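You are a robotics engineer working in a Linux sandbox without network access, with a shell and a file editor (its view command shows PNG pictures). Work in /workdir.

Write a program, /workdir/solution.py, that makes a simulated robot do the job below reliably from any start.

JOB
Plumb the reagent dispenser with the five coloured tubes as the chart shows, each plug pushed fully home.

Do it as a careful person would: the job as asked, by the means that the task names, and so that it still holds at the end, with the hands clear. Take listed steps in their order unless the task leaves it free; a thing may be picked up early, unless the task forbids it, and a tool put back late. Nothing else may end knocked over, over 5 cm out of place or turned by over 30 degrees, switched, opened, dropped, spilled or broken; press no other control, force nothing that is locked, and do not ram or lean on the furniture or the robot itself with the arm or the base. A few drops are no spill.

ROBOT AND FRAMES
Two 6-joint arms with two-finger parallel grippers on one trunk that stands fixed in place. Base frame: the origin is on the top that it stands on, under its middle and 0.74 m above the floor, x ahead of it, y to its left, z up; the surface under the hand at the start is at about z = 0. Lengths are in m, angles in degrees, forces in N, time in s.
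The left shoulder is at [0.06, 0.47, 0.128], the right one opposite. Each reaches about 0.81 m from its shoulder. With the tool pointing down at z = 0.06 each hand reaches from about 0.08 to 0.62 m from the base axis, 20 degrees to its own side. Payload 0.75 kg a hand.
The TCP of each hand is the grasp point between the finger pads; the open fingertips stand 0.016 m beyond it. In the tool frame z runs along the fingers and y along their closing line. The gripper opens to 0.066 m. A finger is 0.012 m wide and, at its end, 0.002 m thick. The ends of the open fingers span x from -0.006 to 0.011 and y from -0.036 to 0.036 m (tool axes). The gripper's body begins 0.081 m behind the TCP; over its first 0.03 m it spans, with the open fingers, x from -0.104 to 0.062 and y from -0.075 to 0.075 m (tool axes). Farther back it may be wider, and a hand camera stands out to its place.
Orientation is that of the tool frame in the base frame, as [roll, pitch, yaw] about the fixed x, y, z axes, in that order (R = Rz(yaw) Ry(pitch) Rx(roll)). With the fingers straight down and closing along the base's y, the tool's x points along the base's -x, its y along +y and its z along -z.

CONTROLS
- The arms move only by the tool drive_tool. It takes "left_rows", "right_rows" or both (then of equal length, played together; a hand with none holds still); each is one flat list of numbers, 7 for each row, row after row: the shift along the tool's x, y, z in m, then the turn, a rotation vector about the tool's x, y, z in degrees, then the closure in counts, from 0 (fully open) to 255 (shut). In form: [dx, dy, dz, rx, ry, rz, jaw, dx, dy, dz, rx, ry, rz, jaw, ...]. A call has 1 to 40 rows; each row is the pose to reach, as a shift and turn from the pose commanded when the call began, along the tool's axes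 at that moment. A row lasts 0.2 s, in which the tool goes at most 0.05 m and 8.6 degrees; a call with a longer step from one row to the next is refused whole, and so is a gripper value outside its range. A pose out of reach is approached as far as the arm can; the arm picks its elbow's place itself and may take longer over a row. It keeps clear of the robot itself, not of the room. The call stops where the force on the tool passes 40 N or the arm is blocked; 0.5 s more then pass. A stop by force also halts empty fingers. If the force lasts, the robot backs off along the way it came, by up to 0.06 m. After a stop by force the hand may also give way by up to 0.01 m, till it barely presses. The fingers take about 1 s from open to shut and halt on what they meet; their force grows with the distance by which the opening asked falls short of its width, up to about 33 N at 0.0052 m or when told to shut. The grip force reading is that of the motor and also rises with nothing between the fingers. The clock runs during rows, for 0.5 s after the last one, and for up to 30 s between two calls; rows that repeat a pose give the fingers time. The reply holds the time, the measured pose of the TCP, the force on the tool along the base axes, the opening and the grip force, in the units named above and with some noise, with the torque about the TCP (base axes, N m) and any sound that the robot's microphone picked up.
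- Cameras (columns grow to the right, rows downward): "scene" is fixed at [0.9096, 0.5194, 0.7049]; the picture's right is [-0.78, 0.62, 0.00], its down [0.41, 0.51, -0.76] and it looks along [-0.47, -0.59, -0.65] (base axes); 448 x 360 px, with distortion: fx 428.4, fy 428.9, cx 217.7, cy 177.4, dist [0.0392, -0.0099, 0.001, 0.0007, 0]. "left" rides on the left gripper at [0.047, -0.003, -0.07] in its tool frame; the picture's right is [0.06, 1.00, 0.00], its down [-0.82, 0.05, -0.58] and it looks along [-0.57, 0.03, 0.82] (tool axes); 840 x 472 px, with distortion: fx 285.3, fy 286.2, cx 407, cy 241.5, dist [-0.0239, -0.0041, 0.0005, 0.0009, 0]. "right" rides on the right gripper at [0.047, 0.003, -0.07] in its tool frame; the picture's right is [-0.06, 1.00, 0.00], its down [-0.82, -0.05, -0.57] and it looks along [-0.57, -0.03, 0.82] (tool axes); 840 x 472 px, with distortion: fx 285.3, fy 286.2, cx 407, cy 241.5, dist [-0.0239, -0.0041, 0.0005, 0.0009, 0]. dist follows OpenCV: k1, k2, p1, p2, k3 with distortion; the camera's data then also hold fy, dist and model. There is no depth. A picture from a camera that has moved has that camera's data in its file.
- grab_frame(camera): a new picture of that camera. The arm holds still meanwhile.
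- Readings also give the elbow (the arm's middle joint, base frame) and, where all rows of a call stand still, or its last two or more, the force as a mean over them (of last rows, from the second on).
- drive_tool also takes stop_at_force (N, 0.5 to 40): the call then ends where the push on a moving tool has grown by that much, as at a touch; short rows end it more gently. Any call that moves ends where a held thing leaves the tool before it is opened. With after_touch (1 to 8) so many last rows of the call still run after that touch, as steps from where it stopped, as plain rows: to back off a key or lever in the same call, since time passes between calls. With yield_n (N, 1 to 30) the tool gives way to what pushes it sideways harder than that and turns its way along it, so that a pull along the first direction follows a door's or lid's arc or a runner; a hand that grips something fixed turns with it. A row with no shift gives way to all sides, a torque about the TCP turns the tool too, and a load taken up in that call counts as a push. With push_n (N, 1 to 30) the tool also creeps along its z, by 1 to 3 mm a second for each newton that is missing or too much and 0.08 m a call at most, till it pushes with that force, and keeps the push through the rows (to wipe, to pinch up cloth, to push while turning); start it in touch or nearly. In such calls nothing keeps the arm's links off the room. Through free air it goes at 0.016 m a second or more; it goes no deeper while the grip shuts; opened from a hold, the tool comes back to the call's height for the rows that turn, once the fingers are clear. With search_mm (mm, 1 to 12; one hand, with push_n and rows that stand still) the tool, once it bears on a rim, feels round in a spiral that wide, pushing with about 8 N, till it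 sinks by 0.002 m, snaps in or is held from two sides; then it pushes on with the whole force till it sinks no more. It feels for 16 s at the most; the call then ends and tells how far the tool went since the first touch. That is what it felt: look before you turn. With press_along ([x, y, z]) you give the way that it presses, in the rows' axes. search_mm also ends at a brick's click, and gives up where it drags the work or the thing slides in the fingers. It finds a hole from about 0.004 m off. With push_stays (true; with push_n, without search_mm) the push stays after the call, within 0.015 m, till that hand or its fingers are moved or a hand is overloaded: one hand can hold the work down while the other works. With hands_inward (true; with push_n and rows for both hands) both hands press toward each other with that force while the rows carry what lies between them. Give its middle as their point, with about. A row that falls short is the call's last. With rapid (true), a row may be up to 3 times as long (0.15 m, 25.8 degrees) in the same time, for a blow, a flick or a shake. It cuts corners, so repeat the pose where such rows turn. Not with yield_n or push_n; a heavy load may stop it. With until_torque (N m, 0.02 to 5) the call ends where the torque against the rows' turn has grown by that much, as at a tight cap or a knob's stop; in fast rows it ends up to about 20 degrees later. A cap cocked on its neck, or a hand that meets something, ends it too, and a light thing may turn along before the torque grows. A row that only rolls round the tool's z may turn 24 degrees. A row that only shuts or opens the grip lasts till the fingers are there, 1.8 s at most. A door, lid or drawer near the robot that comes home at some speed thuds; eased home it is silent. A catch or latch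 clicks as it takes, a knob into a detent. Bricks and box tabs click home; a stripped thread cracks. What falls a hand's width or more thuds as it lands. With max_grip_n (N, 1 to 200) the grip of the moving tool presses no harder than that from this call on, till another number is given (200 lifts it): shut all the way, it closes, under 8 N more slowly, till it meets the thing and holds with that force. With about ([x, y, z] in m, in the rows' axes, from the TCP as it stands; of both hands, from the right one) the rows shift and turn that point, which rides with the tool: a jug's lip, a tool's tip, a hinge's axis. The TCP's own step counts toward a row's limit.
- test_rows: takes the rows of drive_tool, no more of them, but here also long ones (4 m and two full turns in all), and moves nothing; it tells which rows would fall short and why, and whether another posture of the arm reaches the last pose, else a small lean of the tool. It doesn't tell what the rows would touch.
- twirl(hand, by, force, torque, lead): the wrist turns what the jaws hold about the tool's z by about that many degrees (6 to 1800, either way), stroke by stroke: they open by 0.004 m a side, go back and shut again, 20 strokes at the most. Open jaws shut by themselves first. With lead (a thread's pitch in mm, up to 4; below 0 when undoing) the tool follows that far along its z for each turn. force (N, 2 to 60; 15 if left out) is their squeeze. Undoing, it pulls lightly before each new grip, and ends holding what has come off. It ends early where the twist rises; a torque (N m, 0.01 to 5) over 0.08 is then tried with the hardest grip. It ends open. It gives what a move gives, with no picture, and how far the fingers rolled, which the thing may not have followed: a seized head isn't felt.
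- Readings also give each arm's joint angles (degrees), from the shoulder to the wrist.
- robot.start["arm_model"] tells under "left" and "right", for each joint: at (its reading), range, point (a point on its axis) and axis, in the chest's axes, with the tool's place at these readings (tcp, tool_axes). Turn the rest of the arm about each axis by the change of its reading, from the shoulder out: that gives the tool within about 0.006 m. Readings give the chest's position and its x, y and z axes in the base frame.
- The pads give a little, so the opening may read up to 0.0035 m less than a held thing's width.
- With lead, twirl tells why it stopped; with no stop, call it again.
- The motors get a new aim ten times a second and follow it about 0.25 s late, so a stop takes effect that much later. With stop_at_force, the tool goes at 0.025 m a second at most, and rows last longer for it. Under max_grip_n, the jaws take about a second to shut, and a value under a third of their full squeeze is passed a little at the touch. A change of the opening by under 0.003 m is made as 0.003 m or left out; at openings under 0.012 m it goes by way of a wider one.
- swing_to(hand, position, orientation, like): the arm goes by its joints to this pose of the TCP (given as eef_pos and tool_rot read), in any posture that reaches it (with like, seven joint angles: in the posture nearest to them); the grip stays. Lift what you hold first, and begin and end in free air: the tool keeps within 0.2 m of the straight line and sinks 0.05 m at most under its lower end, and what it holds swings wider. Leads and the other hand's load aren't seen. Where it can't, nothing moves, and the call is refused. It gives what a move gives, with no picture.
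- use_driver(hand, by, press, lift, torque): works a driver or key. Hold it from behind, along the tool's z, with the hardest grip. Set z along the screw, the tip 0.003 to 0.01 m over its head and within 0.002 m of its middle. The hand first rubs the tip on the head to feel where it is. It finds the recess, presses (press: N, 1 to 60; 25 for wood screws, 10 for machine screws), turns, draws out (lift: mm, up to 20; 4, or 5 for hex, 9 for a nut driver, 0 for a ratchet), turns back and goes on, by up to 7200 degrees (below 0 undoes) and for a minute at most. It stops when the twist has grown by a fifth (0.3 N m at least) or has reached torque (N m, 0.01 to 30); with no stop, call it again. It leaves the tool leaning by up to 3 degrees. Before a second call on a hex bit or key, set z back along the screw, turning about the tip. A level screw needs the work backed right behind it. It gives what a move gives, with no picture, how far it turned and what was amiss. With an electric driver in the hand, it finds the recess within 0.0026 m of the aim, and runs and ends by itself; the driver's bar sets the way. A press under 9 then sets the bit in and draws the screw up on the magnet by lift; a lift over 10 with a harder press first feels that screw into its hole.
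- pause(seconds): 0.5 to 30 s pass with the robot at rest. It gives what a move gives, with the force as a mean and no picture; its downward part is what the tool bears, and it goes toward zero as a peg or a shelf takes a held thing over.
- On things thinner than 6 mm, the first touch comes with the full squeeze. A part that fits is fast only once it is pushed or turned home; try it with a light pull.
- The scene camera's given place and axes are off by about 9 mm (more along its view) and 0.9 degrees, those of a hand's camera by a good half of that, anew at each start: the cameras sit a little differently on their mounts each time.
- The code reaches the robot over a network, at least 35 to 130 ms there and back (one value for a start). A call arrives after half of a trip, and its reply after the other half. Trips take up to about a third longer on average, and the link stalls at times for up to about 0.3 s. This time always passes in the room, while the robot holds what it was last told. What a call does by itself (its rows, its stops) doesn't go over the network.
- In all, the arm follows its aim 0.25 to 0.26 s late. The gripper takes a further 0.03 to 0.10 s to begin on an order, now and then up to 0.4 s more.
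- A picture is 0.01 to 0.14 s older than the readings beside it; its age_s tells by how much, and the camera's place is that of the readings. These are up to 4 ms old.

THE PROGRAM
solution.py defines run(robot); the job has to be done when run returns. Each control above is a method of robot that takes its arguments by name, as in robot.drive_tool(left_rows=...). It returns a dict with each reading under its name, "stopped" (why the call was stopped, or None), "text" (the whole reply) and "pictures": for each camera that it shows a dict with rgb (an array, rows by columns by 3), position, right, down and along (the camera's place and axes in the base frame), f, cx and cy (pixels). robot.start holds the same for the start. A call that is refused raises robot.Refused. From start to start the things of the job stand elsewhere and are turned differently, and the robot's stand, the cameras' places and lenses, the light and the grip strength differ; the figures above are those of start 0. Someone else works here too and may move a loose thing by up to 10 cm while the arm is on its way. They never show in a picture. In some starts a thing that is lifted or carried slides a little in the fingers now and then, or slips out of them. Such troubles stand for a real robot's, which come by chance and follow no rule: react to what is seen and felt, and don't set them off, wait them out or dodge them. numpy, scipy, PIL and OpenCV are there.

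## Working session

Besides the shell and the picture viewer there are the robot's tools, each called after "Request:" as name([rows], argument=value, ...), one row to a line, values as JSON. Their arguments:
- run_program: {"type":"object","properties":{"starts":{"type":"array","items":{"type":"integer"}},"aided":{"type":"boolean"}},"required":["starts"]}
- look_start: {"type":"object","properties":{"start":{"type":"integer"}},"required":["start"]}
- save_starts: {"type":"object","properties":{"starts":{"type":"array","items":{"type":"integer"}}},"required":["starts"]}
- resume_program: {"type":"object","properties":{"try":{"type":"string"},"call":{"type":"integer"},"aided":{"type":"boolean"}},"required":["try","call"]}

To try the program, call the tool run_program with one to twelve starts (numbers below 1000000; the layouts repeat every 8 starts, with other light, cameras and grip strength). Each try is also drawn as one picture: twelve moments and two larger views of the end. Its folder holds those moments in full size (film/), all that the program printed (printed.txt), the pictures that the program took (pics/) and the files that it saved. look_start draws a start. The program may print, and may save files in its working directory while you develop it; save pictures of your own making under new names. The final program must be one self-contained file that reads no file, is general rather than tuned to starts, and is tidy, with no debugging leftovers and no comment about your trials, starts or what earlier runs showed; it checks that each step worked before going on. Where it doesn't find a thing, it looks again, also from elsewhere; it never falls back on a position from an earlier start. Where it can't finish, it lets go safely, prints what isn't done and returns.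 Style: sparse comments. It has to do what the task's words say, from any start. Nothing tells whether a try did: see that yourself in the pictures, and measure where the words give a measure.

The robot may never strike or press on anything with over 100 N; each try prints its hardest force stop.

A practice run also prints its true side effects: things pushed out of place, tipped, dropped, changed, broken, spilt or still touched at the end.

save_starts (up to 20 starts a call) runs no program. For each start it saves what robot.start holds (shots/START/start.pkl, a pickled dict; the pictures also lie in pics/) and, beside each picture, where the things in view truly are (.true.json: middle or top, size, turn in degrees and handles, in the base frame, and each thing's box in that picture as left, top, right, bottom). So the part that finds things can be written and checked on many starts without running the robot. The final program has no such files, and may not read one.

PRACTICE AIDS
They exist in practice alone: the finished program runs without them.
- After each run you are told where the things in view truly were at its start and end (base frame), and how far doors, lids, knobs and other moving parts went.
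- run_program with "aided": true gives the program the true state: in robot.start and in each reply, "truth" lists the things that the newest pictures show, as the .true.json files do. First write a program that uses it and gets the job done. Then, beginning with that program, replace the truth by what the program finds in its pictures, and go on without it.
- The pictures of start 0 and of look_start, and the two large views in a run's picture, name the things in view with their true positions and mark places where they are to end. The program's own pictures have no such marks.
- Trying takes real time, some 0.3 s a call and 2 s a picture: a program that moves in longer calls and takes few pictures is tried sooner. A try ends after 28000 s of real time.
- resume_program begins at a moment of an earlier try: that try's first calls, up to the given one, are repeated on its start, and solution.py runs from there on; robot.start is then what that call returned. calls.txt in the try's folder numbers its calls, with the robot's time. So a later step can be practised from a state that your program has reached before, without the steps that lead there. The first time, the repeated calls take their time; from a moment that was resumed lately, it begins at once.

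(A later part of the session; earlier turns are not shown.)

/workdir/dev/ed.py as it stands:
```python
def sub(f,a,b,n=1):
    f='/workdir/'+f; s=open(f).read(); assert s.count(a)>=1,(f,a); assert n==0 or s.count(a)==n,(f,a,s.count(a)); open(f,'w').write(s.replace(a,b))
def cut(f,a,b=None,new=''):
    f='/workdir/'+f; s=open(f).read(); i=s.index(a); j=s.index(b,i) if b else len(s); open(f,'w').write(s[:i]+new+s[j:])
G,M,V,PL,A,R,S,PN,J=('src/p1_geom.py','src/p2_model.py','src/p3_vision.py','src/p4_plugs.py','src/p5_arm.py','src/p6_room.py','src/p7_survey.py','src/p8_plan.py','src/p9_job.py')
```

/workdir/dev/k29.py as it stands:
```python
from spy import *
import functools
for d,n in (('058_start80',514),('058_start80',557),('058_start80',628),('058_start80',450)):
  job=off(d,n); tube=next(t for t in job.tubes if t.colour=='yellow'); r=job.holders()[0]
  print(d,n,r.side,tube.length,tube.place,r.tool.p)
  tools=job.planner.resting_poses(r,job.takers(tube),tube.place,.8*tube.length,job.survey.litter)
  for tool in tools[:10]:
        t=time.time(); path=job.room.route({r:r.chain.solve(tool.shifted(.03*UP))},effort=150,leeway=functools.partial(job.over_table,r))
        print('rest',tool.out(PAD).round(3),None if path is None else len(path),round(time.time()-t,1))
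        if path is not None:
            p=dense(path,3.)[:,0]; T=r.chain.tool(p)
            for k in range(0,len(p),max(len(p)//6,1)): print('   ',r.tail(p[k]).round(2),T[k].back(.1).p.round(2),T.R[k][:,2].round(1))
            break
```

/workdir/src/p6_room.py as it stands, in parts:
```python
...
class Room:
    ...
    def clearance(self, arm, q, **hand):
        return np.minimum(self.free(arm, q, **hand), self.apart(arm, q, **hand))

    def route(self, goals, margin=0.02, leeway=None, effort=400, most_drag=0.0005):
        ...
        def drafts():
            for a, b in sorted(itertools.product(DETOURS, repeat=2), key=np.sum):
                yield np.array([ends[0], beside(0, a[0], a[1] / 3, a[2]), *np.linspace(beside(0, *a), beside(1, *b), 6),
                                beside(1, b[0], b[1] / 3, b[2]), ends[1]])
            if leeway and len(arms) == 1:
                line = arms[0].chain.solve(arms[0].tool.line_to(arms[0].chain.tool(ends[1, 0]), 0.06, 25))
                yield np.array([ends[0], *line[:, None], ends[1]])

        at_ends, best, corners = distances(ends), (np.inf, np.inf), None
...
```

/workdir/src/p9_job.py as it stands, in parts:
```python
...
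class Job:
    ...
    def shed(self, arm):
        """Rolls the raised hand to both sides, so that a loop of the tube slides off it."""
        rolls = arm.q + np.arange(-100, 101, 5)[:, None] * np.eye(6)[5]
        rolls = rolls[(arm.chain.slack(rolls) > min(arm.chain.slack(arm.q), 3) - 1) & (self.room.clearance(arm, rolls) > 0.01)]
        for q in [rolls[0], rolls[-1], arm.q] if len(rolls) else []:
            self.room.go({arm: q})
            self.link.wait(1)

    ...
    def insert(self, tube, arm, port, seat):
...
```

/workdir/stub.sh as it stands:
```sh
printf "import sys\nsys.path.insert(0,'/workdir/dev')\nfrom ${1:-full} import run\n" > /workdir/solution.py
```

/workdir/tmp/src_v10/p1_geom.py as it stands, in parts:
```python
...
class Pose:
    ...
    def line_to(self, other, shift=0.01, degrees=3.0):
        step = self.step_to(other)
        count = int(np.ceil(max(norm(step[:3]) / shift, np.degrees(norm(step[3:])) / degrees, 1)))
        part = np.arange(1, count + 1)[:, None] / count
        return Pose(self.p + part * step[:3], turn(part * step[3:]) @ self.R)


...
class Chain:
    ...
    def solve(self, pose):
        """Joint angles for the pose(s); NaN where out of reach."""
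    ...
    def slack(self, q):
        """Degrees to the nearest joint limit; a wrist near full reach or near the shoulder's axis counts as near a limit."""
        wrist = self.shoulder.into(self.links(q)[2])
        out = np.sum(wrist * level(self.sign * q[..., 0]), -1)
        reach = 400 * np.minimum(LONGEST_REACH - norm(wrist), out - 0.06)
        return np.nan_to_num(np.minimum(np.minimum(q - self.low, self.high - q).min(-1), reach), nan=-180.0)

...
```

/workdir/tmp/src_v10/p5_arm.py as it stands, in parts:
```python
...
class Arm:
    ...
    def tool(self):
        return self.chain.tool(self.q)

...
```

```bash
cd /workdir; cut -c1-260 runs/060_start80/log.txt | head -24; python - <<'E'
import sys; sys.path.insert(0,'/workdir/dev')
from ed import *
sub(R,'''            if leeway and len(arms) == 1:
                line = arms[0].chain.solve(arms[0].tool.line_to(arms[0].chain.tool(ends[1, 0]), 0.06, 25))
                yield np.array([ends[0], *line[:, None], ends[1]])
''','''            line = arms[0].chain.solve(arms[0].tool.line_to(arms[0].chain.tool(ends[1, 0]), 0.05, 20))
            if leeway and len(arms) == 1 and len(line) > 5:
                yield np.array([ends[0], *line[:-1, None], ends[1]])
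''')
E
cd dev; python k29.py | grep -A1 -e start -e rest | head -30
```

```text
## call 512 t=756 cpu=0 yellow seated [] held ['l', 'r'] unsure [] STUCK

## call 514 t=758 cpu=0 yellow seated [] held ['r'] unsure [] 
before [ 53.  20.  57. -98.  38. -31.] [([0.152, -0.065, 0.516], 83.0, 122), ([0.057, -0.049, 0.195], 58.0, 22)]
roll [  53.   20.   58.  -98.   38. -131.] [([0.149, -0.057, 0.518], 49.0, 139), ([0.093, -0.109, 0.103], -2.0, 14)]
roll [ 53.  20.  57. -98.  38.  69.] [([0.153, -0.061, 0.509], -53.0, 56), ([0.081, 0.007, 0.205], 23.0, 21)]
roll [ 53.  20.  57. -98.  38. -31.] [([0.152, -0.065, 0.514], 82.0, 122), ([0.114, -0.028, 0.115], 55.0, 22)]
 hanging want [ 0.11 -0.03  0.13] at [ 0.119 -0.037  0.113] held r [ 0.151 -0.063  0.512] [ 0.66 -0.53  0.53] tilt 21 cost 3.1 lean 53 clear 12
 follow 8 [ 0.3  3.3  0.9 -1.5 -0.8 -0.9] tilt 21
 follow 9 [-1.2  1.5  1.2  0.  -0.1 -0.7] tilt 21
 follow 10 [ 0.7 -0.3 -0.2  0.2  0.6  0.4] tilt 20
 held l 11 gap 0.0141 pad [-3.9  0.  -0.6] lean 53.0 chg 0.6 0.1 53/0.61 T 39/54
 held r 12 gap 0.0148 pad [-3.5 -0.1 -0.4] lean 49.7 chg 0.4 2.2 50/0.53 T 49/75

## call 547 t=809 cpu=7 yellow seated [] held ['l', 'r'] unsure [] 
 held l 13 gap 0.0129 pad [-6.2  0.  -0.3] lean 52.8 chg 2.3 0.2 55/0.43 T 51/55
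 port valve 3 hd 104 fix [-0.9 -2.   0.1 -0.3  0.  -0.4] 39 0.66 tip [-0.2 -1.2  5.9] tilt 0.5
 [1N 8.6 ] [4N 7.9 ] [7N 5.1 ] held l 14 gap 0.0129 pad [-6.2  0.2 -0.2] lean 52.6 chg 0.2 0.4 51/0.49 T 52/54
 [8N 3.5 ] [11N -0.9 snap] [14N -1.6 ] [0N -1.5 ] home valve 3 15 0.1 true [-1.0] d12 e18

## call 591 t=859 cpu=13 yellow seated ['valve 3'] held ['r'] unsure [] 
058_start80 514 right 0.40325 [ 0.1166 -0.0222  0.092 ] [ 0.225  -0.0449  0.4153]
rest [ 0.125 -0.449  0.006] 13 0.5
    [ 0.21 -0.03  0.4 ] [ 0.13 -0.07  0.39] [0.9 0.3 0.2]
--
058_start80 557 right 0.40325 [ 0.1157 -0.0281  0.0919] [ 0.2158 -0.0549  0.4197]
rest [ 0.125 -0.449  0.007] 12 0.6
    [ 0.2  -0.04  0.41] [ 0.12 -0.08  0.39] [0.9 0.2 0.3]
--
058_start80 628 right 0.40325 [ 0.1202 -0.0569  0.1632] [ 0.2206 -0.0925  0.4931]
rest [ 0.125 -0.449  0.007] 13 0.5
    [ 0.21 -0.08  0.48] [ 0.13 -0.12  0.47] [0.9 0.2 0.3]
--
058_start80 450 left 0.40325 [0.11 0.06 0.07] [0.1032 0.0437 0.4905]
rest [0.125 0.419 0.01 ] 6 0.0
    [0.1  0.04 0.46] [0.08 0.14 0.46] [ 0.3 -0.9  0.3]
```

```bash
cd /workdir; python - <<'E'
import sys; sys.path.insert(0,'/workdir/dev')
from ed import *
sub(J,'''        rolls = arm.q + np.arange(-100, 101, 5)[:, None] * np.eye(6)[5]
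        rolls = rolls[(arm.chain.slack(rolls) > min(arm.chain.slack(arm.q), 3) - 1) & (self.room.clearance(arm, rolls) > 0.01)]
''','''        rolls = arm.q + np.arange(-150, 151, 5)[:, None] * np.eye(6)[5]
        tail_down = (arm.chain.tool(rolls).R @ arm.held.axis)[:, 2] > -0.15
        rolls = rolls[tail_down & (arm.chain.slack(rolls) > min(arm.chain.slack(arm.q), 3) - 1) & (self.room.clearance(arm, rolls) > 0.01)]
''')
E
cat src/p1_geom.py src/p3_vision.py
```

```text
"""Plumbs the reagent dispenser: five tubes, ten plugs, each pushed home and checked by eye."""
import collections
import contextlib
import copy
import functools
import itertools

import cv2
import numpy as np
from scipy import ndimage
from scipy.optimize import least_squares
from scipy.spatial.distance import cdist
from scipy.spatial.transform import Rotation

UP = np.array([0.0, 0.0, 1.0])
SIDES = ("left", "right")


# ---------------------------------------------------------------- geometry

def unit(v):
    v = np.asarray(v, float)
    return v / np.maximum(np.linalg.norm(v, axis=-1, keepdims=True), 1e-12)


def norm(v):
    return np.linalg.norm(v, axis=-1)


def turn(vector):
    return Rotation.from_rotvec(vector).as_matrix()


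def turn_vector(matrix):
    return Rotation.from_matrix(matrix).as_rotvec()


def about(axis, degrees):
    a = np.radians(degrees)
    i, j = (axis + 1) % 3, (axis + 2) % 3
    m = np.zeros(np.shape(a) + (3, 3))
    m[..., axis, axis] = 1
    m[..., i, i] = m[..., j, j] = np.cos(a)
    m[..., j, i] = np.sin(a)
    m[..., i, j] = -np.sin(a)
    return m


def rx(degrees):
    return about(0, degrees)


def ry(degrees):
    return about(1, degrees)


def rz(degrees):
    return about(2, degrees)


def apply(matrix, v):
    return np.einsum("...ij,...j->...i", matrix, v)


def heading(v):
    return np.degrees(np.arctan2(v[..., 1], v[..., 0]))


def level(degrees):
    return rz(degrees)[..., 0]


def wrap(degrees):
    return (degrees + 180) % 360 - 180


def angle(a, b):
    return np.degrees(np.arccos(np.clip(np.sum(unit(a) * unit(b), -1), -1, 1)))


def orthonormal(matrix):
    u, _, v = np.linalg.svd(matrix)
    return u @ v


def grid(**ranges):
    mesh = np.meshgrid(*ranges.values(), indexing="ij")
    return {name: m.ravel().astype(float) for name, m in zip(ranges, mesh)}


def dense(corners, step):
    """The corners with even steps of at most this size between them."""
    return np.concatenate([corners[:1]] + [np.linspace(a, b, int(np.abs(b - a).max() / step) + 2)[1:] for a, b in zip(corners, corners[1:])])


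def spaced(points, least):
    """The points, less each that is nearer than this to one kept before it."""
    kept = []
    for point in points:
        if all(norm(point - other) > least for other in kept):
            kept.append(point)
    return kept


class Pose:
    """A rigid frame, or an array of them."""

    def __init__(self, p=(0, 0, 0), R=np.eye(3)):
        self.p, self.R = np.asarray(p, float), np.asarray(R, float)

    def __matmul__(self, other):
        return Pose(self.p + apply(self.R, other.p), self.R @ other.R)

    def __getitem__(self, index):
        return Pose(self.p[index], self.R[index])

    def inverse(self):
        back = np.swapaxes(self.R, -1, -2)
        return Pose(-apply(back, self.p), back)

    def out(self, points):
        return self.p + np.asarray(points, float) @ self.R.T

    def into(self, points):
        return (np.asarray(points, float) - self.p) @ self.R

    def shifted(self, v):
        return Pose(self.p + v, self.R)

    def back(self, metres):
        return Pose(self.p - metres * self.R[..., 2], self.R)

    def nudged(self, step):
        return Pose(self.p + step[:3], turn(step[3:6]) @ self.R)

    def step_to(self, other):
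        return np.r_[other.p - self.p, turn_vector(other.R @ self.R.T)]

    def line_to(self, other, shift=0.01, degrees=3.0):
        step = self.step_to(other)
        count = int(np.ceil(max(norm(step[:3]) / shift, np.degrees(norm(step[3:])) / degrees, 1)))
        part = np.arange(1, count + 1)[:, None] / count
        return Pose(self.p + part * step[:3], turn(part * step[3:]) @ self.R)


class Box:
    def __init__(self, x, y, z, frame=Pose()):
        self.lo, self.hi = np.array([x, y, z], float).T
        self.frame = frame

    def placed(self, frame):
        return Box(*zip(self.lo, self.hi), frame @ self.frame)

    def distance(self, points):
        d = np.abs(self.frame.into(points) - (self.lo + self.hi) / 2) - (self.hi - self.lo) / 2
        return norm(np.maximum(d, 0)) + np.minimum(d.max(-1), 0)

    def hides(self, eye, points):
        o = self.frame.into(eye)
        d = self.frame.into(points) - o
        d = np.where(np.abs(d) < 1e-9, 1e-9, d)
        a, b = (self.lo + 5e-4 - o) / d, (self.hi - 5e-4 - o) / d
        near, far = np.minimum(a, b).max(-1), np.maximum(a, b).min(-1)
        return (near < far) & (near < 1) & (far > 0)


class Post:
    """A cylinder along the z axis of its frame."""

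    def __init__(self, xy, radius, z, frame=Pose()):
        self.xy, self.radius, self.z, self.frame = np.array(xy, float), radius, np.array(z, float), frame

    def placed(self, frame):
        return Post(self.xy, self.radius, self.z, frame @ self.frame)

    def distance(self, points):
        p = self.frame.into(points)
        side = norm(p[..., :2] - self.xy) - self.radius
        end = np.maximum(self.z[0] - p[..., 2], p[..., 2] - self.z[1])
        return np.hypot(np.maximum(side, 0), np.maximum(end, 0)) + np.minimum(np.maximum(side, end), 0)

    def hides(self, eye, points):
        o = self.frame.into(eye)
        d = self.frame.into(points) - o
        off = o[:2] - self.xy
        a = np.maximum(np.sum(d[..., :2] ** 2, -1), 1e-12)
        b = d[..., :2] @ off
        disc = b * b - a * (off @ off - (self.radius - 3e-4) ** 2)
        root = np.sqrt(np.maximum(disc, 0))
        dz = np.where(np.abs(d[..., 2]) < 1e-9, 1e-9, d[..., 2])
        t0, t1 = (self.z[0] + 3e-4 - o[2]) / dz, (self.z[1] - 3e-4 - o[2]) / dz
        near = np.maximum((-b - root) / a, np.minimum(t0, t1))
        far = np.minimum((-b + root) / a, np.maximum(t0, t1))
        return (disc > 0) & (near < far) & (near < 1) & (far > 0)


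class Cord:
    """A thin line, given as points along it."""

    def __init__(self, points):
        self.points = points

    def distance(self, points):
        return cdist(np.reshape(points, (-1, 3)), self.points).min(1).reshape(np.shape(points)[:-1])


class Group:
    """Solids inside a box; far from the box, only the box is measured."""

    def __init__(self, box, solids):
        self.box, self.solids = box, solids

    def distance(self, points):
        d = np.array(self.box.distance(points))
        near = d < 0.085
        d[near] = distance_to(self.solids, points[near])
        return d


def distance_to(solids, points):
    d = np.full(np.shape(points)[:-1], 1.0)
    for solid in solids:
        d = np.minimum(d, solid.distance(points))
    return d


def hidden_by(solids, eye, points):
    hidden = np.zeros(np.shape(points)[:-1], bool)
    for solid in solids:
        hidden |= solid.hides(eye, points)
    return hidden


# ---------------------------------------------------------------- arm geometry

UPPER_ARM = np.array([0.0596, 0.0, 0.3])
FOREARM = 0.3
LONGEST_REACH = 0.6045
HAND = 0.2
REAL_JOINTS = [0, 1, 3, 4, 5, 6]
STIFFNESS = np.array([75.0, 170.0, 220.0, 42.0, 52.0, 9.0])
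FULL_GAP = 0.066


class Chain:
    """Kinematics of one arm, for arrays of postures; only the wrist-bent-down branch is used."""

    def __init__(self, start, side):
        model = start["arm_model"][side]
        self.sign = np.sign(model["axis"][0][2])
        self.shoulder = Pose(np.array(model["point"][1]) + start["chest position"])
        self.offsets = np.zeros(6)
        self.low, self.high = np.array(model["range"])[REAL_JOINTS].T + [[4.0], [-4.0]]
        self.low[2], self.low[4] = 20.0, 10.0

    def changed(self, shoulder, offsets):
        other = copy.copy(self)
        other.shoulder, other.offsets = shoulder, offsets
        return other

    def links(self, q):
        q = q + self.offsets
        upper = self.shoulder.R @ rz(self.sign * q[..., 0]) @ ry(q[..., 1])
        fore = upper @ ry(q[..., 2])
        R = fore @ rz(self.sign * q[..., 3]) @ ry(q[..., 4]) @ rz(self.sign * q[..., 5])
        elbow = self.shoulder.p + upper @ UPPER_ARM
        wrist = elbow + FOREARM * fore[..., 2]
        return upper, elbow, wrist, Pose(wrist + HAND * R[..., 2], R)

    def tool(self, q):
        return self.links(q)[-1]

    def solve(self, pose):
        """Joint angles for the pose(s); NaN where out of reach."""
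        pose = self.shoulder.inverse() @ pose
        w = pose.p - HAND * pose.R[..., 2]
        upper = norm(UPPER_ARM)
        crank = np.degrees(np.arctan2(UPPER_ARM[0], UPPER_ARM[2]))
        cosine = (np.sum(w * w, -1) - upper ** 2 - FOREARM ** 2) / (2 * upper * FOREARM)
        bend = np.arccos(np.where(np.abs(cosine) < 1, cosine, np.nan))
        lean = np.arctan2(norm(w[..., :2]), w[..., 2]) - np.arctan2(FOREARM * np.sin(bend), upper + FOREARM * np.cos(bend))
        lean, bend = np.degrees(lean) - crank, np.degrees(bend) + crank
        m = np.swapaxes(rz(heading(w)) @ ry(lean + bend), -1, -2) @ pose.R
        return np.stack([self.sign * heading(w), lean, bend,
                         self.sign * np.degrees(np.arctan2(m[..., 1, 2], m[..., 0, 2])),
                         np.degrees(np.arccos(np.clip(m[..., 2, 2], -1, 1))),
                         self.sign * np.degrees(np.arctan2(m[..., 2, 1], -m[..., 2, 0]))], -1) - self.offsets

    def slack(self, q):
        """Degrees to the nearest joint limit; a wrist near full reach or near the shoulder's axis counts as near a limit."""
        wrist = self.shoulder.into(self.links(q)[2])
        out = np.sum(wrist * level(self.sign * q[..., 0]), -1)
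        reach = 400 * np.minimum(LONGEST_REACH - norm(wrist), out - 0.06)
        return np.nan_to_num(np.minimum(np.minimum(q - self.low, self.high - q).min(-1), reach), nan=-180.0)

    def spheres(self, q, gap):
        """Centres and radii of spheres that cover the arm, without the fingertips."""
        upper, elbow, wrist, tool = self.links(q)
        hand, radii = hand_spheres(gap)
        hand = tool.p[..., None, :] + hand @ np.swapaxes(tool.R, -1, -2)
        fore = wrist[..., None, :] + np.linspace(0, 1, 9)[:, None] * (elbow - wrist)[..., None, :]
        rod = self.shoulder.p + np.linspace(0.12, 0.3, 6)[:, None] * upper[..., None, :, 2]
        return np.concatenate([hand, fore, rod], -2), np.r_[radii, [0.04] * 7, 0.05, 0.055, [0.03] * 5, 0.045]

    def slop(self, q):
        """Where the joints come to rest beyond their aim: the sag, and the half width of the friction's dead band."""
        tool = self.tool(q)
        lever = norm((tool.p - 0.1 * tool.R[..., 2] - self.shoulder.p)[..., None, :2])
        sag = np.array([0, 0, 0.53, 0, 0.1, 0]) + lever * [0, 2.15, 0, 0, 0, 0]
        return sag, np.array([0.27, 0, 0.42, 0.17, 0.12, 0.28]) + lever * [0, 1.35, 0, 0, 0, 0]

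    def give(self, q, point, force):
        """How far the aims must lead the soft joints for this point of the tool to exert the force."""
        moved = (self.tool(q + 0.01 * np.eye(6)) @ Pose(point)).p - self.tool(q).out(point)
        return np.degrees(moved @ force / np.radians(0.01) / STIFFNESS)


def hand_spheres(gap):
    parts = []
    for s in (-1, 1):
        for x, y, z, r in ((0.006, 0.008, -0.012, 0.008), (0.009, 0.012, -0.027, 0.011),
                           (0.014, 0.016, -0.043, 0.012), (0.012, 0.016, -0.06, 0.013)):
            parts += [(t * x, s * (gap / 2 + y), z, r) for t in (-1, 1)]
        parts += [(t * 0.016, s * y, -0.084, 0.013) for t in (-1, 1) for y in (0.012, 0.039, 0.066)]
        parts += [(x, s * 0.015, z, 0.015) for x, z in ((-0.092, -0.107), (-0.07, -0.118))]
    parts += [(0.048, 0, -0.081, 0.014), (-0.045, 0, -0.125, 0.015)]
    parts += [(0, 0, z, 0.036) for z in (-0.115, -0.145, -0.172)]
    parts = np.array(parts)
    return parts[:, :3], parts[:, 3]


# ---------------------------------------------------------------- pictures

HUES = {"red": (2, 10), "orange": (24, 10), "yellow": (46, 11), "green": (134, 28), "blue": (222, 8), "pump": (208, 10)}
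WHITE, CHROMA, SHADE = "white", "chroma", "shade"


class Photo:
    """A picture's pixels, with the gains that even out its brightness and colour cast."""

    def __init__(self, rgb):
        self.pixels, self.gain = np.array(rgb, np.uint8), np.ones(3, np.float32)
        pixels = cv2.GaussianBlur(np.float32(self.pixels), (0, 0), 0.6)[::4, ::4].reshape(-1, 3)
        value = pixels.mean(1)
        grey = (value > 70) & (pixels.max(1) < 250) & (np.ptp(pixels, axis=1) < 0.25 * value)
        if grey.sum() > 200:
            self.gain /= np.median(pixels[grey] / value[grey, None], 0)
        self.gain /= max(np.percentile(value, 90), 120)


@functools.lru_cache(4)
def planes(photo):
    """The red, green and blue of a photo, and its hue."""
    rgb = cv2.GaussianBlur(photo.pixels * photo.gain, (0, 0), 0.6)
    return (*cv2.split(rgb), cv2.extractChannel(cv2.cvtColor(rgb, cv2.COLOR_RGB2HSV), 0))


@functools.lru_cache(72)
def layer_of(photo, name):
    r, g, b, hue = planes(photo)
    least, most = np.minimum(np.minimum(r, g), b), np.maximum(np.maximum(r, g), b)
    if name in (WHITE, CHROMA):
        return least if name == WHITE else most - least
    if name == SHADE:
        return 0.7 * np.log(most + 0.1)
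    middle, width = HUES[name.split()[0]]
    if name.endswith("tint"):
        return sum(plane * float(1.225 * np.cos(np.radians(middle - own))) for plane, own in ((r, 0), (g, 120), (b, 240)))
    off = 180 - np.abs(180 - np.abs(hue - middle))
    return np.clip(np.clip(2.5 - 2 * off / width, 0, 1) * (most - least) / (most + 0.08) / (0.4 if name == "pump" else 0.55), 0, 1.3)


class View:
    """One picture with its camera; `mask` is true where the robot's own fingers are in the way."""

    def __init__(self, picture):
        self.pose = Pose(picture["position"], orthonormal(np.array([picture[k] for k in ("right", "down", "along")]).T))
        self.focal = np.array([picture["f"], picture.get("fy", picture["f"])], float)
        self.centre = np.array([picture["cx"], picture["cy"]], float)
        self.dist = np.array(picture.get("dist", np.zeros(5)), float)
        self.photo = Photo(picture["rgb"])
        self.mask = np.zeros(self.photo.pixels.shape[:2], bool)

    def at(self, pose):
        other = copy.copy(self)
        other.pose = pose
        return other

    def layer(self, name):
        return layer_of(self.photo, name)

    def gaps(self, colour):
        """For each pixel, how far it is to the nearest one of this colour."""
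        return cv2.distanceTransform((self.layer(colour) < 0.35).astype(np.uint8), cv2.DIST_L2, 5)

    def depth(self, points):
        return self.pose.into(points)[..., 2]

    def project(self, points):
        """Pixels of the points; far outside the picture for those behind or beside the camera."""
        p = self.pose.into(points)
        xy = p[..., :2] / np.maximum(p[..., 2:], 1e-4)
        x, y = xy[..., 0], xy[..., 1]
        k1, k2, p1, p2, k3 = self.dist
        r = np.minimum(x * x + y * y, 4.0)
        radial = 1 + r * (k1 + r * (k2 + r * k3))
        near = r < 4
        uv = np.stack([x * radial + near * (2 * p1 * x * y + p2 * (r + 2 * x * x)),
< truncated lines 409-469 >
...]
        slope = self.sign * slope if self.sign else np.abs(slope)
        peak = (slope[:, 1:-1] >= slope[:, :-2]) & (slope[:, 1:-1] > slope[:, 2:])
        score = peak * slope[:, 1:-1].clip(0, 0.3) * np.exp(-0.5 * (steps[1:-1] / reach) ** 2)
        best, row = score.argmax(1) + 1, np.arange(len(points))
        before, top, after = (slope[row, best + k] for k in (-1, 0, 1))
        offset = steps[best] + 0.25 * ((before - after) / np.minimum(before - 2 * top + after, -1e-6)).clip(-1, 1)
        weight = (score.max(1) > 0) * np.clip((top - 0.035) / 0.12, 0, 1)
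        return points, normal, offset, weight * self.weight


def circle(centre, radius, count):
    out = level(np.arange(count) * 360 / count)
    return np.asarray(centre) + radius * out, np.cross(UP, out), out


def post_outline(post, eye, count, whole_top=False):
    top, tangents, out = circle(np.r_[post.xy, post.z[1]], post.radius, count)
    bottom = top - UP * np.ptp(post.z)
    facing = np.sum(out * (eye - top), 1) > 0
    use_top = whole_top | (facing != (eye[2] > post.z[1]))
    use_bottom = facing != (eye[2] < post.z[0])
    middle = np.r_[post.xy, post.z.mean()]
    points, directions = [top[use_top], bottom[use_bottom]], [tangents[use_top], tangents[use_bottom]]
    inside = [np.tile(np.r_[post.xy, post.z[1]] if whole_top else middle, (use_top.sum(), 1)), np.tile(middle, (use_bottom.sum(), 1))]
    away = eye - middle
    if norm(away[:2]) > 2 * post.radius and abs(away[2]) < 1.5 * norm(away[:2]):
        spread = np.degrees(np.arccos(post.radius / norm(away[:2])))
        sides = middle + post.radius * level(heading(away) + np.array([-spread, spread]))
        sides = (sides[:, None] + np.ptp(post.z) * np.array([-0.25, 0, 0.25])[:, None] * UP).reshape(-1, 3)
        points, directions, inside = points + [sides], directions + [np.tile(UP, (6, 1))], inside + [np.tile(middle, (6, 1))]
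    return np.vstack(points), np.vstack(directions), np.vstack(inside)


def box_outline(box, eye, spacing, lowest=0.012):
    ends = np.array([box.lo, box.hi])
    facing = np.array([eye < box.lo, eye > box.hi])
    points, tangents = [np.zeros((0, 3))], [np.zeros((0, 3))]
    for k, a, b in itertools.product(range(3), (0, 1), (0, 1)):
        i, j = (k + 1) % 3, (k + 2) % 3
        if facing[a, i] != facing[b, j]:
            line = np.zeros((max(int((box.hi[k] - box.lo[k]) / spacing), 2), 3))
            line[:, k] = np.linspace(box.lo[k] + 0.004, box.hi[k] - 0.004, len(line))
            line[:, i], line[:, j] = ends[a, i], ends[b, j]
            points.append(line[line[:, 2] > lowest])
            tangents.append(np.tile(np.eye(3)[k], (len(points[-1]), 1)))
    return np.vstack(points), np.vstack(tangents), ends.mean(0)


def dispenser_edges(eye, plugged=(), screens=()):
    """The outlines that an eye at this place in the dispenser's frame should see."""
    groups = [Edges(*box_outline(block, eye, 0.005), WHITE, -1, 0.5) for block in (VALVE, PUMP)]
    groups += [Edges(*post_outline(cap, eye, 28), CHROMA, 1, 0.4) for cap in CAPS]
    for name, collar in zip(PORTS, COLLARS):
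        top = np.r_[collar.xy, collar.z[1]]
        groups.append(Edges(*post_outline(collar, eye, 24, whole_top=True), WHITE, 1))
        if name not in plugged and eye[2] > top[2] + 0.1 * norm(eye - top):
            groups.append(Edges(*circle(top, BORE_RADIUS, 12)[:2], top, WHITE, -1))
    screens = DISPENSER[1:] + list(screens) + [Post((0, PORTS[port][0]), BODY_RADIUS, PORTS[port][1] + np.array([0, 0.025])) for port in plugged]
    return [g.only(~hidden_by(screens, eye, g.points)) for g in merged(groups)]


def merged(groups):
    kinds = {}
    for g in groups:
        kinds.setdefault((g.layer, g.sign, g.weight), []).append(g)
    return [Edges(*(np.vstack([getattr(g, k) for g in same]) for k in ("points", "tangents", "inside")), *kind)
            for kind, same in kinds.items()]


class Fit:
    """A fitted frame with its information matrix, the count and the share of its outline's points that were found,
    and how closely and clearly they match."""

    def __init__(self, frame, info, found, share, match):
        self.frame, self.info, self.found, self.share, self.match = frame, info, found, share, match

    def as_camera(self, pose):
        """The same fit, as the pose that a camera truly has if the frame is taken to be in its place."""
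        return Fit(self.frame.inverse() @ pose, self.info, self.found, self.share, self.match)


def fit_frame(views, outline, frame, pivot, prior, reaches, start=None):
    """Moves `frame` till its outline lies on the pictures' edges.

    `prior` is the information on a shift and a turn about `pivot` from `frame`; the search begins at `start`.
    """
    first = Pose(pivot).inverse() @ frame
    x = np.zeros(6) if start is None else Pose(pivot).step_to(start @ first.inverse())
    for reach in reaches:
        now = Pose(pivot).nudged(x) @ first
        rates, offsets, weights = [np.zeros((0, 6))], [np.zeros(0)], [np.zeros(0)]
        for view in views:
            for group in merged(outline(now.into(view.pose.p))):
                points, normals, offset, weight = group.placed(now).measure(view, reach)
                rates.append(view.pixel_rates(points, normals, pivot + x[:3]))
                offsets.append(offset)
                weights.append(weight)
        rates, offsets, weights = np.vstack(rates), np.concatenate(offsets), np.concatenate(weights)
        step = np.zeros(6)
        for scale in (reach, reach / 2, reach / 3, reach / 3):
            w = weights / (1 + ((offsets - rates @ step) / scale) ** 2) ** 2
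            info = rates.T * w @ rates
            step = np.linalg.solve(info + prior, rates.T * w @ offsets - prior @ x)
        x = np.r_[x[:3] + step[:3], turn_vector(turn(step[3:]) @ turn(x[3:]))]
    misses, count = np.abs(offsets - rates @ step), max(len(offsets), 1)
    found = int(np.sum((weights > 0.1) & (misses < 1.0)))
    return Fit(Pose(pivot).nudged(x) @ first, info, found, found / count, np.sum((weights / 0.4).clip(0, 1) * np.exp(-2 * misses ** 2)) / count)


def spread(metres, degrees):
    return np.diag(np.r_[np.broadcast_to(metres, 3), np.radians(np.broadcast_to(degrees, 3))] ** -2.0)


def dispenser_marks():
    """Surface points of the dispenser by what they look like."""
    marks = {colour: circle(np.r_[cap.xy, cap.z[1]], 0.016, 10)[0] for colour, cap in zip(("red", "yellow", "blue"), CAPS)}
    marks["collar"] = np.vstack([circle((0, y, z), 0.0065, 4)[0] for y, z in PORTS.values()])
    for name, block in (("dark", VALVE), ("pump", PUMP)):
        g = grid(x=(-0.023, -0.015), y=np.linspace(block.lo[1] + 0.006, block.hi[1] - 0.006, 6))
        top = np.c_[g["x"], g["y"], np.full(len(g["x"]), block.hi[2])]
        ys = np.array([y for y, _ in PORTS.values() if block.lo[1] < y < block.hi[1]])
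        between = [(0, y, block.hi[2]) for y in np.r_[ys - 0.016, ys + 0.016]]
        front = [(block.hi[0], y, 0.012) for y in g["y"][:6]]
        marks[name] = np.vstack([top, between, front])
    return marks


@functools.lru_cache(240)
def mark_map(photo, name, blur):
    """By how many percent each pixel speaks for a mark of this kind within about `blur` pixels."""
    white = layer_of(photo, WHITE)
    if name.endswith("ink"):
        made = np.max([layer_of(photo, colour) for colour in COLOURS if name in ("ink", f"{colour} ink")], 0).clip(0, 1)
        made = made * np.clip((cv2.blur(white, (25, 25)) - 0.2) / 0.15, 0, 1)
        made, blur = cv2.dilate(made, np.ones((int(1.5 * blur) | 1,) * 2)) + 0.3, blur / 2
    elif name == "collar":
        made = np.clip((white - 0.4) / 0.3, 0, 1)
    elif name == "dark":
        made = np.clip((0.55 - white - 2 * layer_of(photo, CHROMA)) / 0.15, 0, 1)
    else:
        made = layer_of(photo, name).clip(0, 1)
    return np.round(100 * cv2.GaussianBlur(made, (0, 0), blur) - 35).astype(np.int8)


def mark_score(view, pixels, blur):
    """How well the marks match at these pixels (name: array of trials x marks x 2); unseen marks count as neutral."""
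    total = 0
    for name, uv in pixels.items():
        image = mark_map(view.photo, name, blur)
        u, v = (np.round(uv[..., k]).astype(int).clip(0, image.shape[1 - k] - 1) for k in (0, 1))
        total = total + np.sum(view.shows(uv) * image[v, u], -1) / 100
    return total


def seen_marks(eye):
    return {name: points[~hidden_by(DISPENSER, eye, points)] for name, points in dispenser_marks().items()}


def search_frame(views, marks, start, stages):
    """The upright frame near `start` whose marks match the pictures best, and its score."""
    centre, score = np.array([*start.p[:2], heading(start.R[:, 0])]), 0
    for metres, steps, degrees, turns, blur in stages:
        g = grid(x=np.linspace(-metres, metres, steps), y=np.linspace(-metres, metres, steps), yaw=np.linspace(-degrees, degrees, turns))
        trials = centre + np.c_[g["x"], g["y"], g["yaw"]]
        shifts, back = trials[:, None] * [1, 1, 0], np.swapaxes(rz(trials[:, 2]), 1, 2)
        score = sum(mark_score(view, {k: view.project(shifts + p @ back) for k, p in marks(view.pose.p - centre * [1, 1, 0]).items()}, blur)
                    for view in views)
        centre = trials[np.argmax(score)]
    return Pose(centre * [1, 1, 0], rz(centre[2])), score.max()


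def find_dispenser(view):
    return search_frame([view], seen_marks, Pose((0.3, 0, 0)), ((0.3, 41, 36, 19, 4), (0.016, 9, 5, 11, 1.5)))


def on_chart(across, up):
    g = grid(across=across, up=up)
    return CHART_FACE.out(np.c_[0 * g["up"], g["across"], g["up"]])


def chart_marks(_):
    marks = {f"{colour} ink": on_chart(KEY_ACROSS + np.array([-0.011, 0, 0.011]), [up]) for colour, up in zip(COLOURS, KEY_UP)}
    marks["ink"] = on_chart(DOTS_ACROSS, [DOTS_UP, DOTS_UP + 0.012])
    return marks


def find_chart(views, start, metres):
    """The chart's frame, searched for within so many metres of `start`, and its score."""
    stages = ((metres, int(metres / 0.006) | 1, 36, 13, 4), (0.018, 10, 8, 9, 2.5), (0.005, 6, 2, 5, 1))
    return search_frame(views, chart_marks, start, stages)


def read_chart(views, frame):
    """The two ports of each colour, from the dots over the ports' names; None unless all dots are legible."""
    dots = frame.out(on_chart(DOTS_ACROSS, DOTS_UP + np.array([-0.002, 0.002, 0.01, 0.018]))).reshape(len(PORTS), -1, 3)
    votes = np.zeros((len(PORTS), len(COLOURS)))
    for view in views:
        uv = view.project(dots)
        vivid = view.shows(uv) * ~hidden_by(DISPENSER, view.pose.p, dots) * np.clip(sample(view.layer(CHROMA), uv) / 0.1 - 1.5, 0, 1)
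        votes += np.array([np.mean(vivid * sample(view.layer(colour), uv), 1) for colour in COLOURS]).T
    wanted = {colour: [port for port, vote in zip(PORTS, votes) if vote[k] > 0.12 + 0.6 * vote.sum()] for k, colour in enumerate(COLOURS)}
    return wanted if all(len(ports) == 2 for ports in wanted.values()) else None


def sight_dispenser(view, metres, degrees, plugged=()):
    """The camera's pose as the dispenser shows it, given how far off the view's own pose may be."""
    eye, start = view.pose.p, Pose()
    if degrees > 1.2:
        marks = seen_marks(eye)
        for reach, blur in ((2 * degrees + np.degrees(metres / 0.2), 4), (1.5, 2)):
            g = grid(a=np.linspace(-reach, reach, 13), b=np.linspace(-reach, reach, 13), c=np.linspace(-1, 1, 5) * min(reach, 5),
                     d=np.linspace(-1, 1, 3) * metres * blur / 4)
            turns = turn(np.radians(np.c_[g["a"], g["b"], g["c"]]) @ view.pose.R.T)
            shifts = g["d"][:, None] * view.pose.R[:, 2]
            pixels = {k: view.project(eye + shifts[:, None] + (start.out(p) - eye) @ np.swapaxes(turns, 1, 2)) for k, p in marks.items()}
            best = np.argmax(mark_score(view, pixels, blur) - 0.01 * (g["a"] ** 2 + g["b"] ** 2 + g["c"] ** 2))
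            start = Pose(eye + shifts[best], turns[best]) @ start.shifted(-eye)
    return fit_frame([view], lambda e: dispenser_edges(e, plugged), Pose(), eye, spread(metres, degrees), (8, 6, 4, 3, 2, 2), start).as_camera(view.pose)


def sight_port(view, port, plugged, screens):
    """The camera's pose as a nearby port and its surroundings show it."""
    def outline(radius):
        return lambda eye: [g.only(norm(g.points - mouth(port)) < radius) for g in dispenser_edges(eye, plugged, screens)]

    rough = fit_frame([view], outline(1.0), Pose(), view.pose.p, spread(0.002, 0.5), (10, 8, 5, 3, 2)).frame
    return fit_frame([view], outline(0.028), rough, rough.out(mouth(port)), spread(0.0005, 0.05), (3, 2, 2)).as_camera(view.pose)


def finger_outline(gap, sign, upper=1.0, lower=1.0):
    """A finger's silhouette for its hand's camera: upper edge, tip and lower edge, as three pairs of points."""
    top, bottom, outside = np.array([[0.00753, 0.00067, 0.0172], [-0.00271, 0.00067, 0.0172], [0.00753, 0.00208, 0.0172]])
    lines = [(outside + upper * np.array([0.00815, 0.01931, -0.0422]), outside), (top, bottom),
             (bottom, bottom + lower * np.array([-0.01517, 0.00416, -0.0422]))]
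    return (np.array(lines) + [0, gap / 2, 0]) * [1, sign, 1]


def finger_edges(gap):
    groups = []
    for sign in (-1, 1):
        for a, b in finger_outline(gap, sign):
            points = np.linspace(a, b, int(norm(b - a) / 0.0015) + 4)[2:-2]
            groups.append(Edges(points, np.tile(unit(b - a), (len(points), 1)), (0, sign * (gap / 2 + 0.003), 0), WHITE, -1))
    return groups


def sight_fingers(views, gap):
    """The camera's pose in the tool's frame, from views that stand at its given one."""
    eye = views[0].pose
    edges = merged(finger_edges(gap))[0]
    inward = 0.0015 * unit(np.cross(edges.tangents, edges.points - eye.p))
    inward *= np.sign(np.sum(inward * (edges.inside - edges.points), 1))[:, None]
    light = cv2.GaussianBlur(np.max([view.layer(WHITE) for view in views], 0).clip(0, 0.5), (0, 0), 2)
    g = grid(x=np.arange(-14, 15, 2), y=np.arange(-14, 15, 2), z=np.arange(-24, 25, 3))
    shifts = 0.001 * np.c_[g["x"], g["y"], g["z"]] @ eye.R.T
    outer, inner = (sample(light, views[0].project(edges.points + s * inward + shifts[:, None])) for s in (-1, 1))
    starts = spaced(shifts[np.argsort(np.sum(1.5 * inner - outer, 1))[:300]], 0.005)[:10]
    fit = max((fit_frame(views, lambda _: finger_edges(gap), Pose(), eye.p, spread(0.008, 0.5), (8, 5, 3, 2, 2), Pose(start)) for start in starts),
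              key=lambda trial: trial.match)
    fit.info /= len(views)
    return fit.as_camera(eye)


def mask_fingers(view, mount, gap, margin):
    mask = np.zeros(view.mask.shape, np.uint8)
    for sign in (-1, 1):
        line = view.at(mount).project(finger_outline(gap, sign, 1.2, 2.0).reshape(-1, 3))
        far = line[0] + [sign * 1000, -100]
        cv2.fillPoly(mask, [np.round(np.vstack([far, line, [far[0], line[-1, 1]]])).astype(np.int32)], 1)
    view.mask = cv2.dilate(mask, cv2.getStructuringElement(cv2.MORPH_ELLIPSE, (2 * margin + 1,) * 2)) > 0
```

Request:
resume_program(try="058_start80", call=512, aided=true)

```text
start 80: the program ran to its end; ended at 917 s after 130 calls; force stops 0; side effects: plumb yellow tube a is still touched; picture: runs/061_start80/film.png
truly, at the start (base frame, m): red tube middle [0.557, -0.225, 0.005]; red plug middle [0.486, -0.119, 0.008], turned -143.0 degrees; red plug middle [0.468, -0.147, 0.007], turned 134.0 degrees; yellow tube middle [0.462, 0.119, 0.003]; yellow plug middle [0.506, 0.009, 0.007], turned -62.0 degrees; yellow plug middle [0.471, 0.001, 0.007], turned -86.0 degrees; blue tube middle [0.562, 0.24, 0.003]; blue plug middle [0.581, 0.153, 0.007], turned -86.0 degrees; blue plug middle [0.545, 0.153, 0.007], turned -86.0 degrees; green tube middle [0.56, 0.034, 0.003]; green plug middle [0.587, -0.045, 0.007], turned -82.0 degrees; green plug middle [0.551, -0.049, 0.007], turned -72.0 degrees; orange tube middle [0.555, -0.241, 0.006]; orange plug middle [0.6, -0.163, 0.008], turned 153.0 degrees; orange plug middle [0.566, -0.154, 0.008], turned 158.0 degrees; rinse bottle middle [0.375, -0.157, 0.064], turned 90.0 degrees
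truly, at the end (base frame, m): red tube middle [0.41, -0.153, 0.173]; red plug middle [0.375, -0.292, 0.129], turned -60.0 degrees; red plug middle [0.375, -0.036, 0.07], turned -130.0 degrees; yellow tube middle [0.366, -0.107, 0.199]; yellow plug middle [0.376, -0.225, 0.134], turned -64.0 degrees; yellow plug middle [0.375, 0.0, 0.07], turned 15.0 degrees; blue tube middle [0.383, -0.091, 0.168]; blue plug middle [0.375, -0.072, 0.07], turned -90.0 degrees; blue plug middle [0.375, -0.156, 0.129], turned -18.0 degrees; green tube middle [0.56, 0.034, 0.003]; green plug middle [0.587, -0.045, 0.007], turned -82.0 degrees; green plug middle [0.551, -0.049, 0.007], turned -72.0 degrees; orange tube middle [0.404, 0.186, 0.128]; orange plug middle [0.375, 0.222, 0.116], turned -65.0 degrees; orange plug middle [0.375, 0.142, 0.082], turned -7.0 degrees; dye bottle middle [0.375, -0.225, 0.064], turned 90.0 degrees
@615 yellow tube: the plug in valve 3 is not home
CAP
MB 333 calls 642 cpu 17 pecks [4, 1] homes [3.5, 3.7, 0.3]
```

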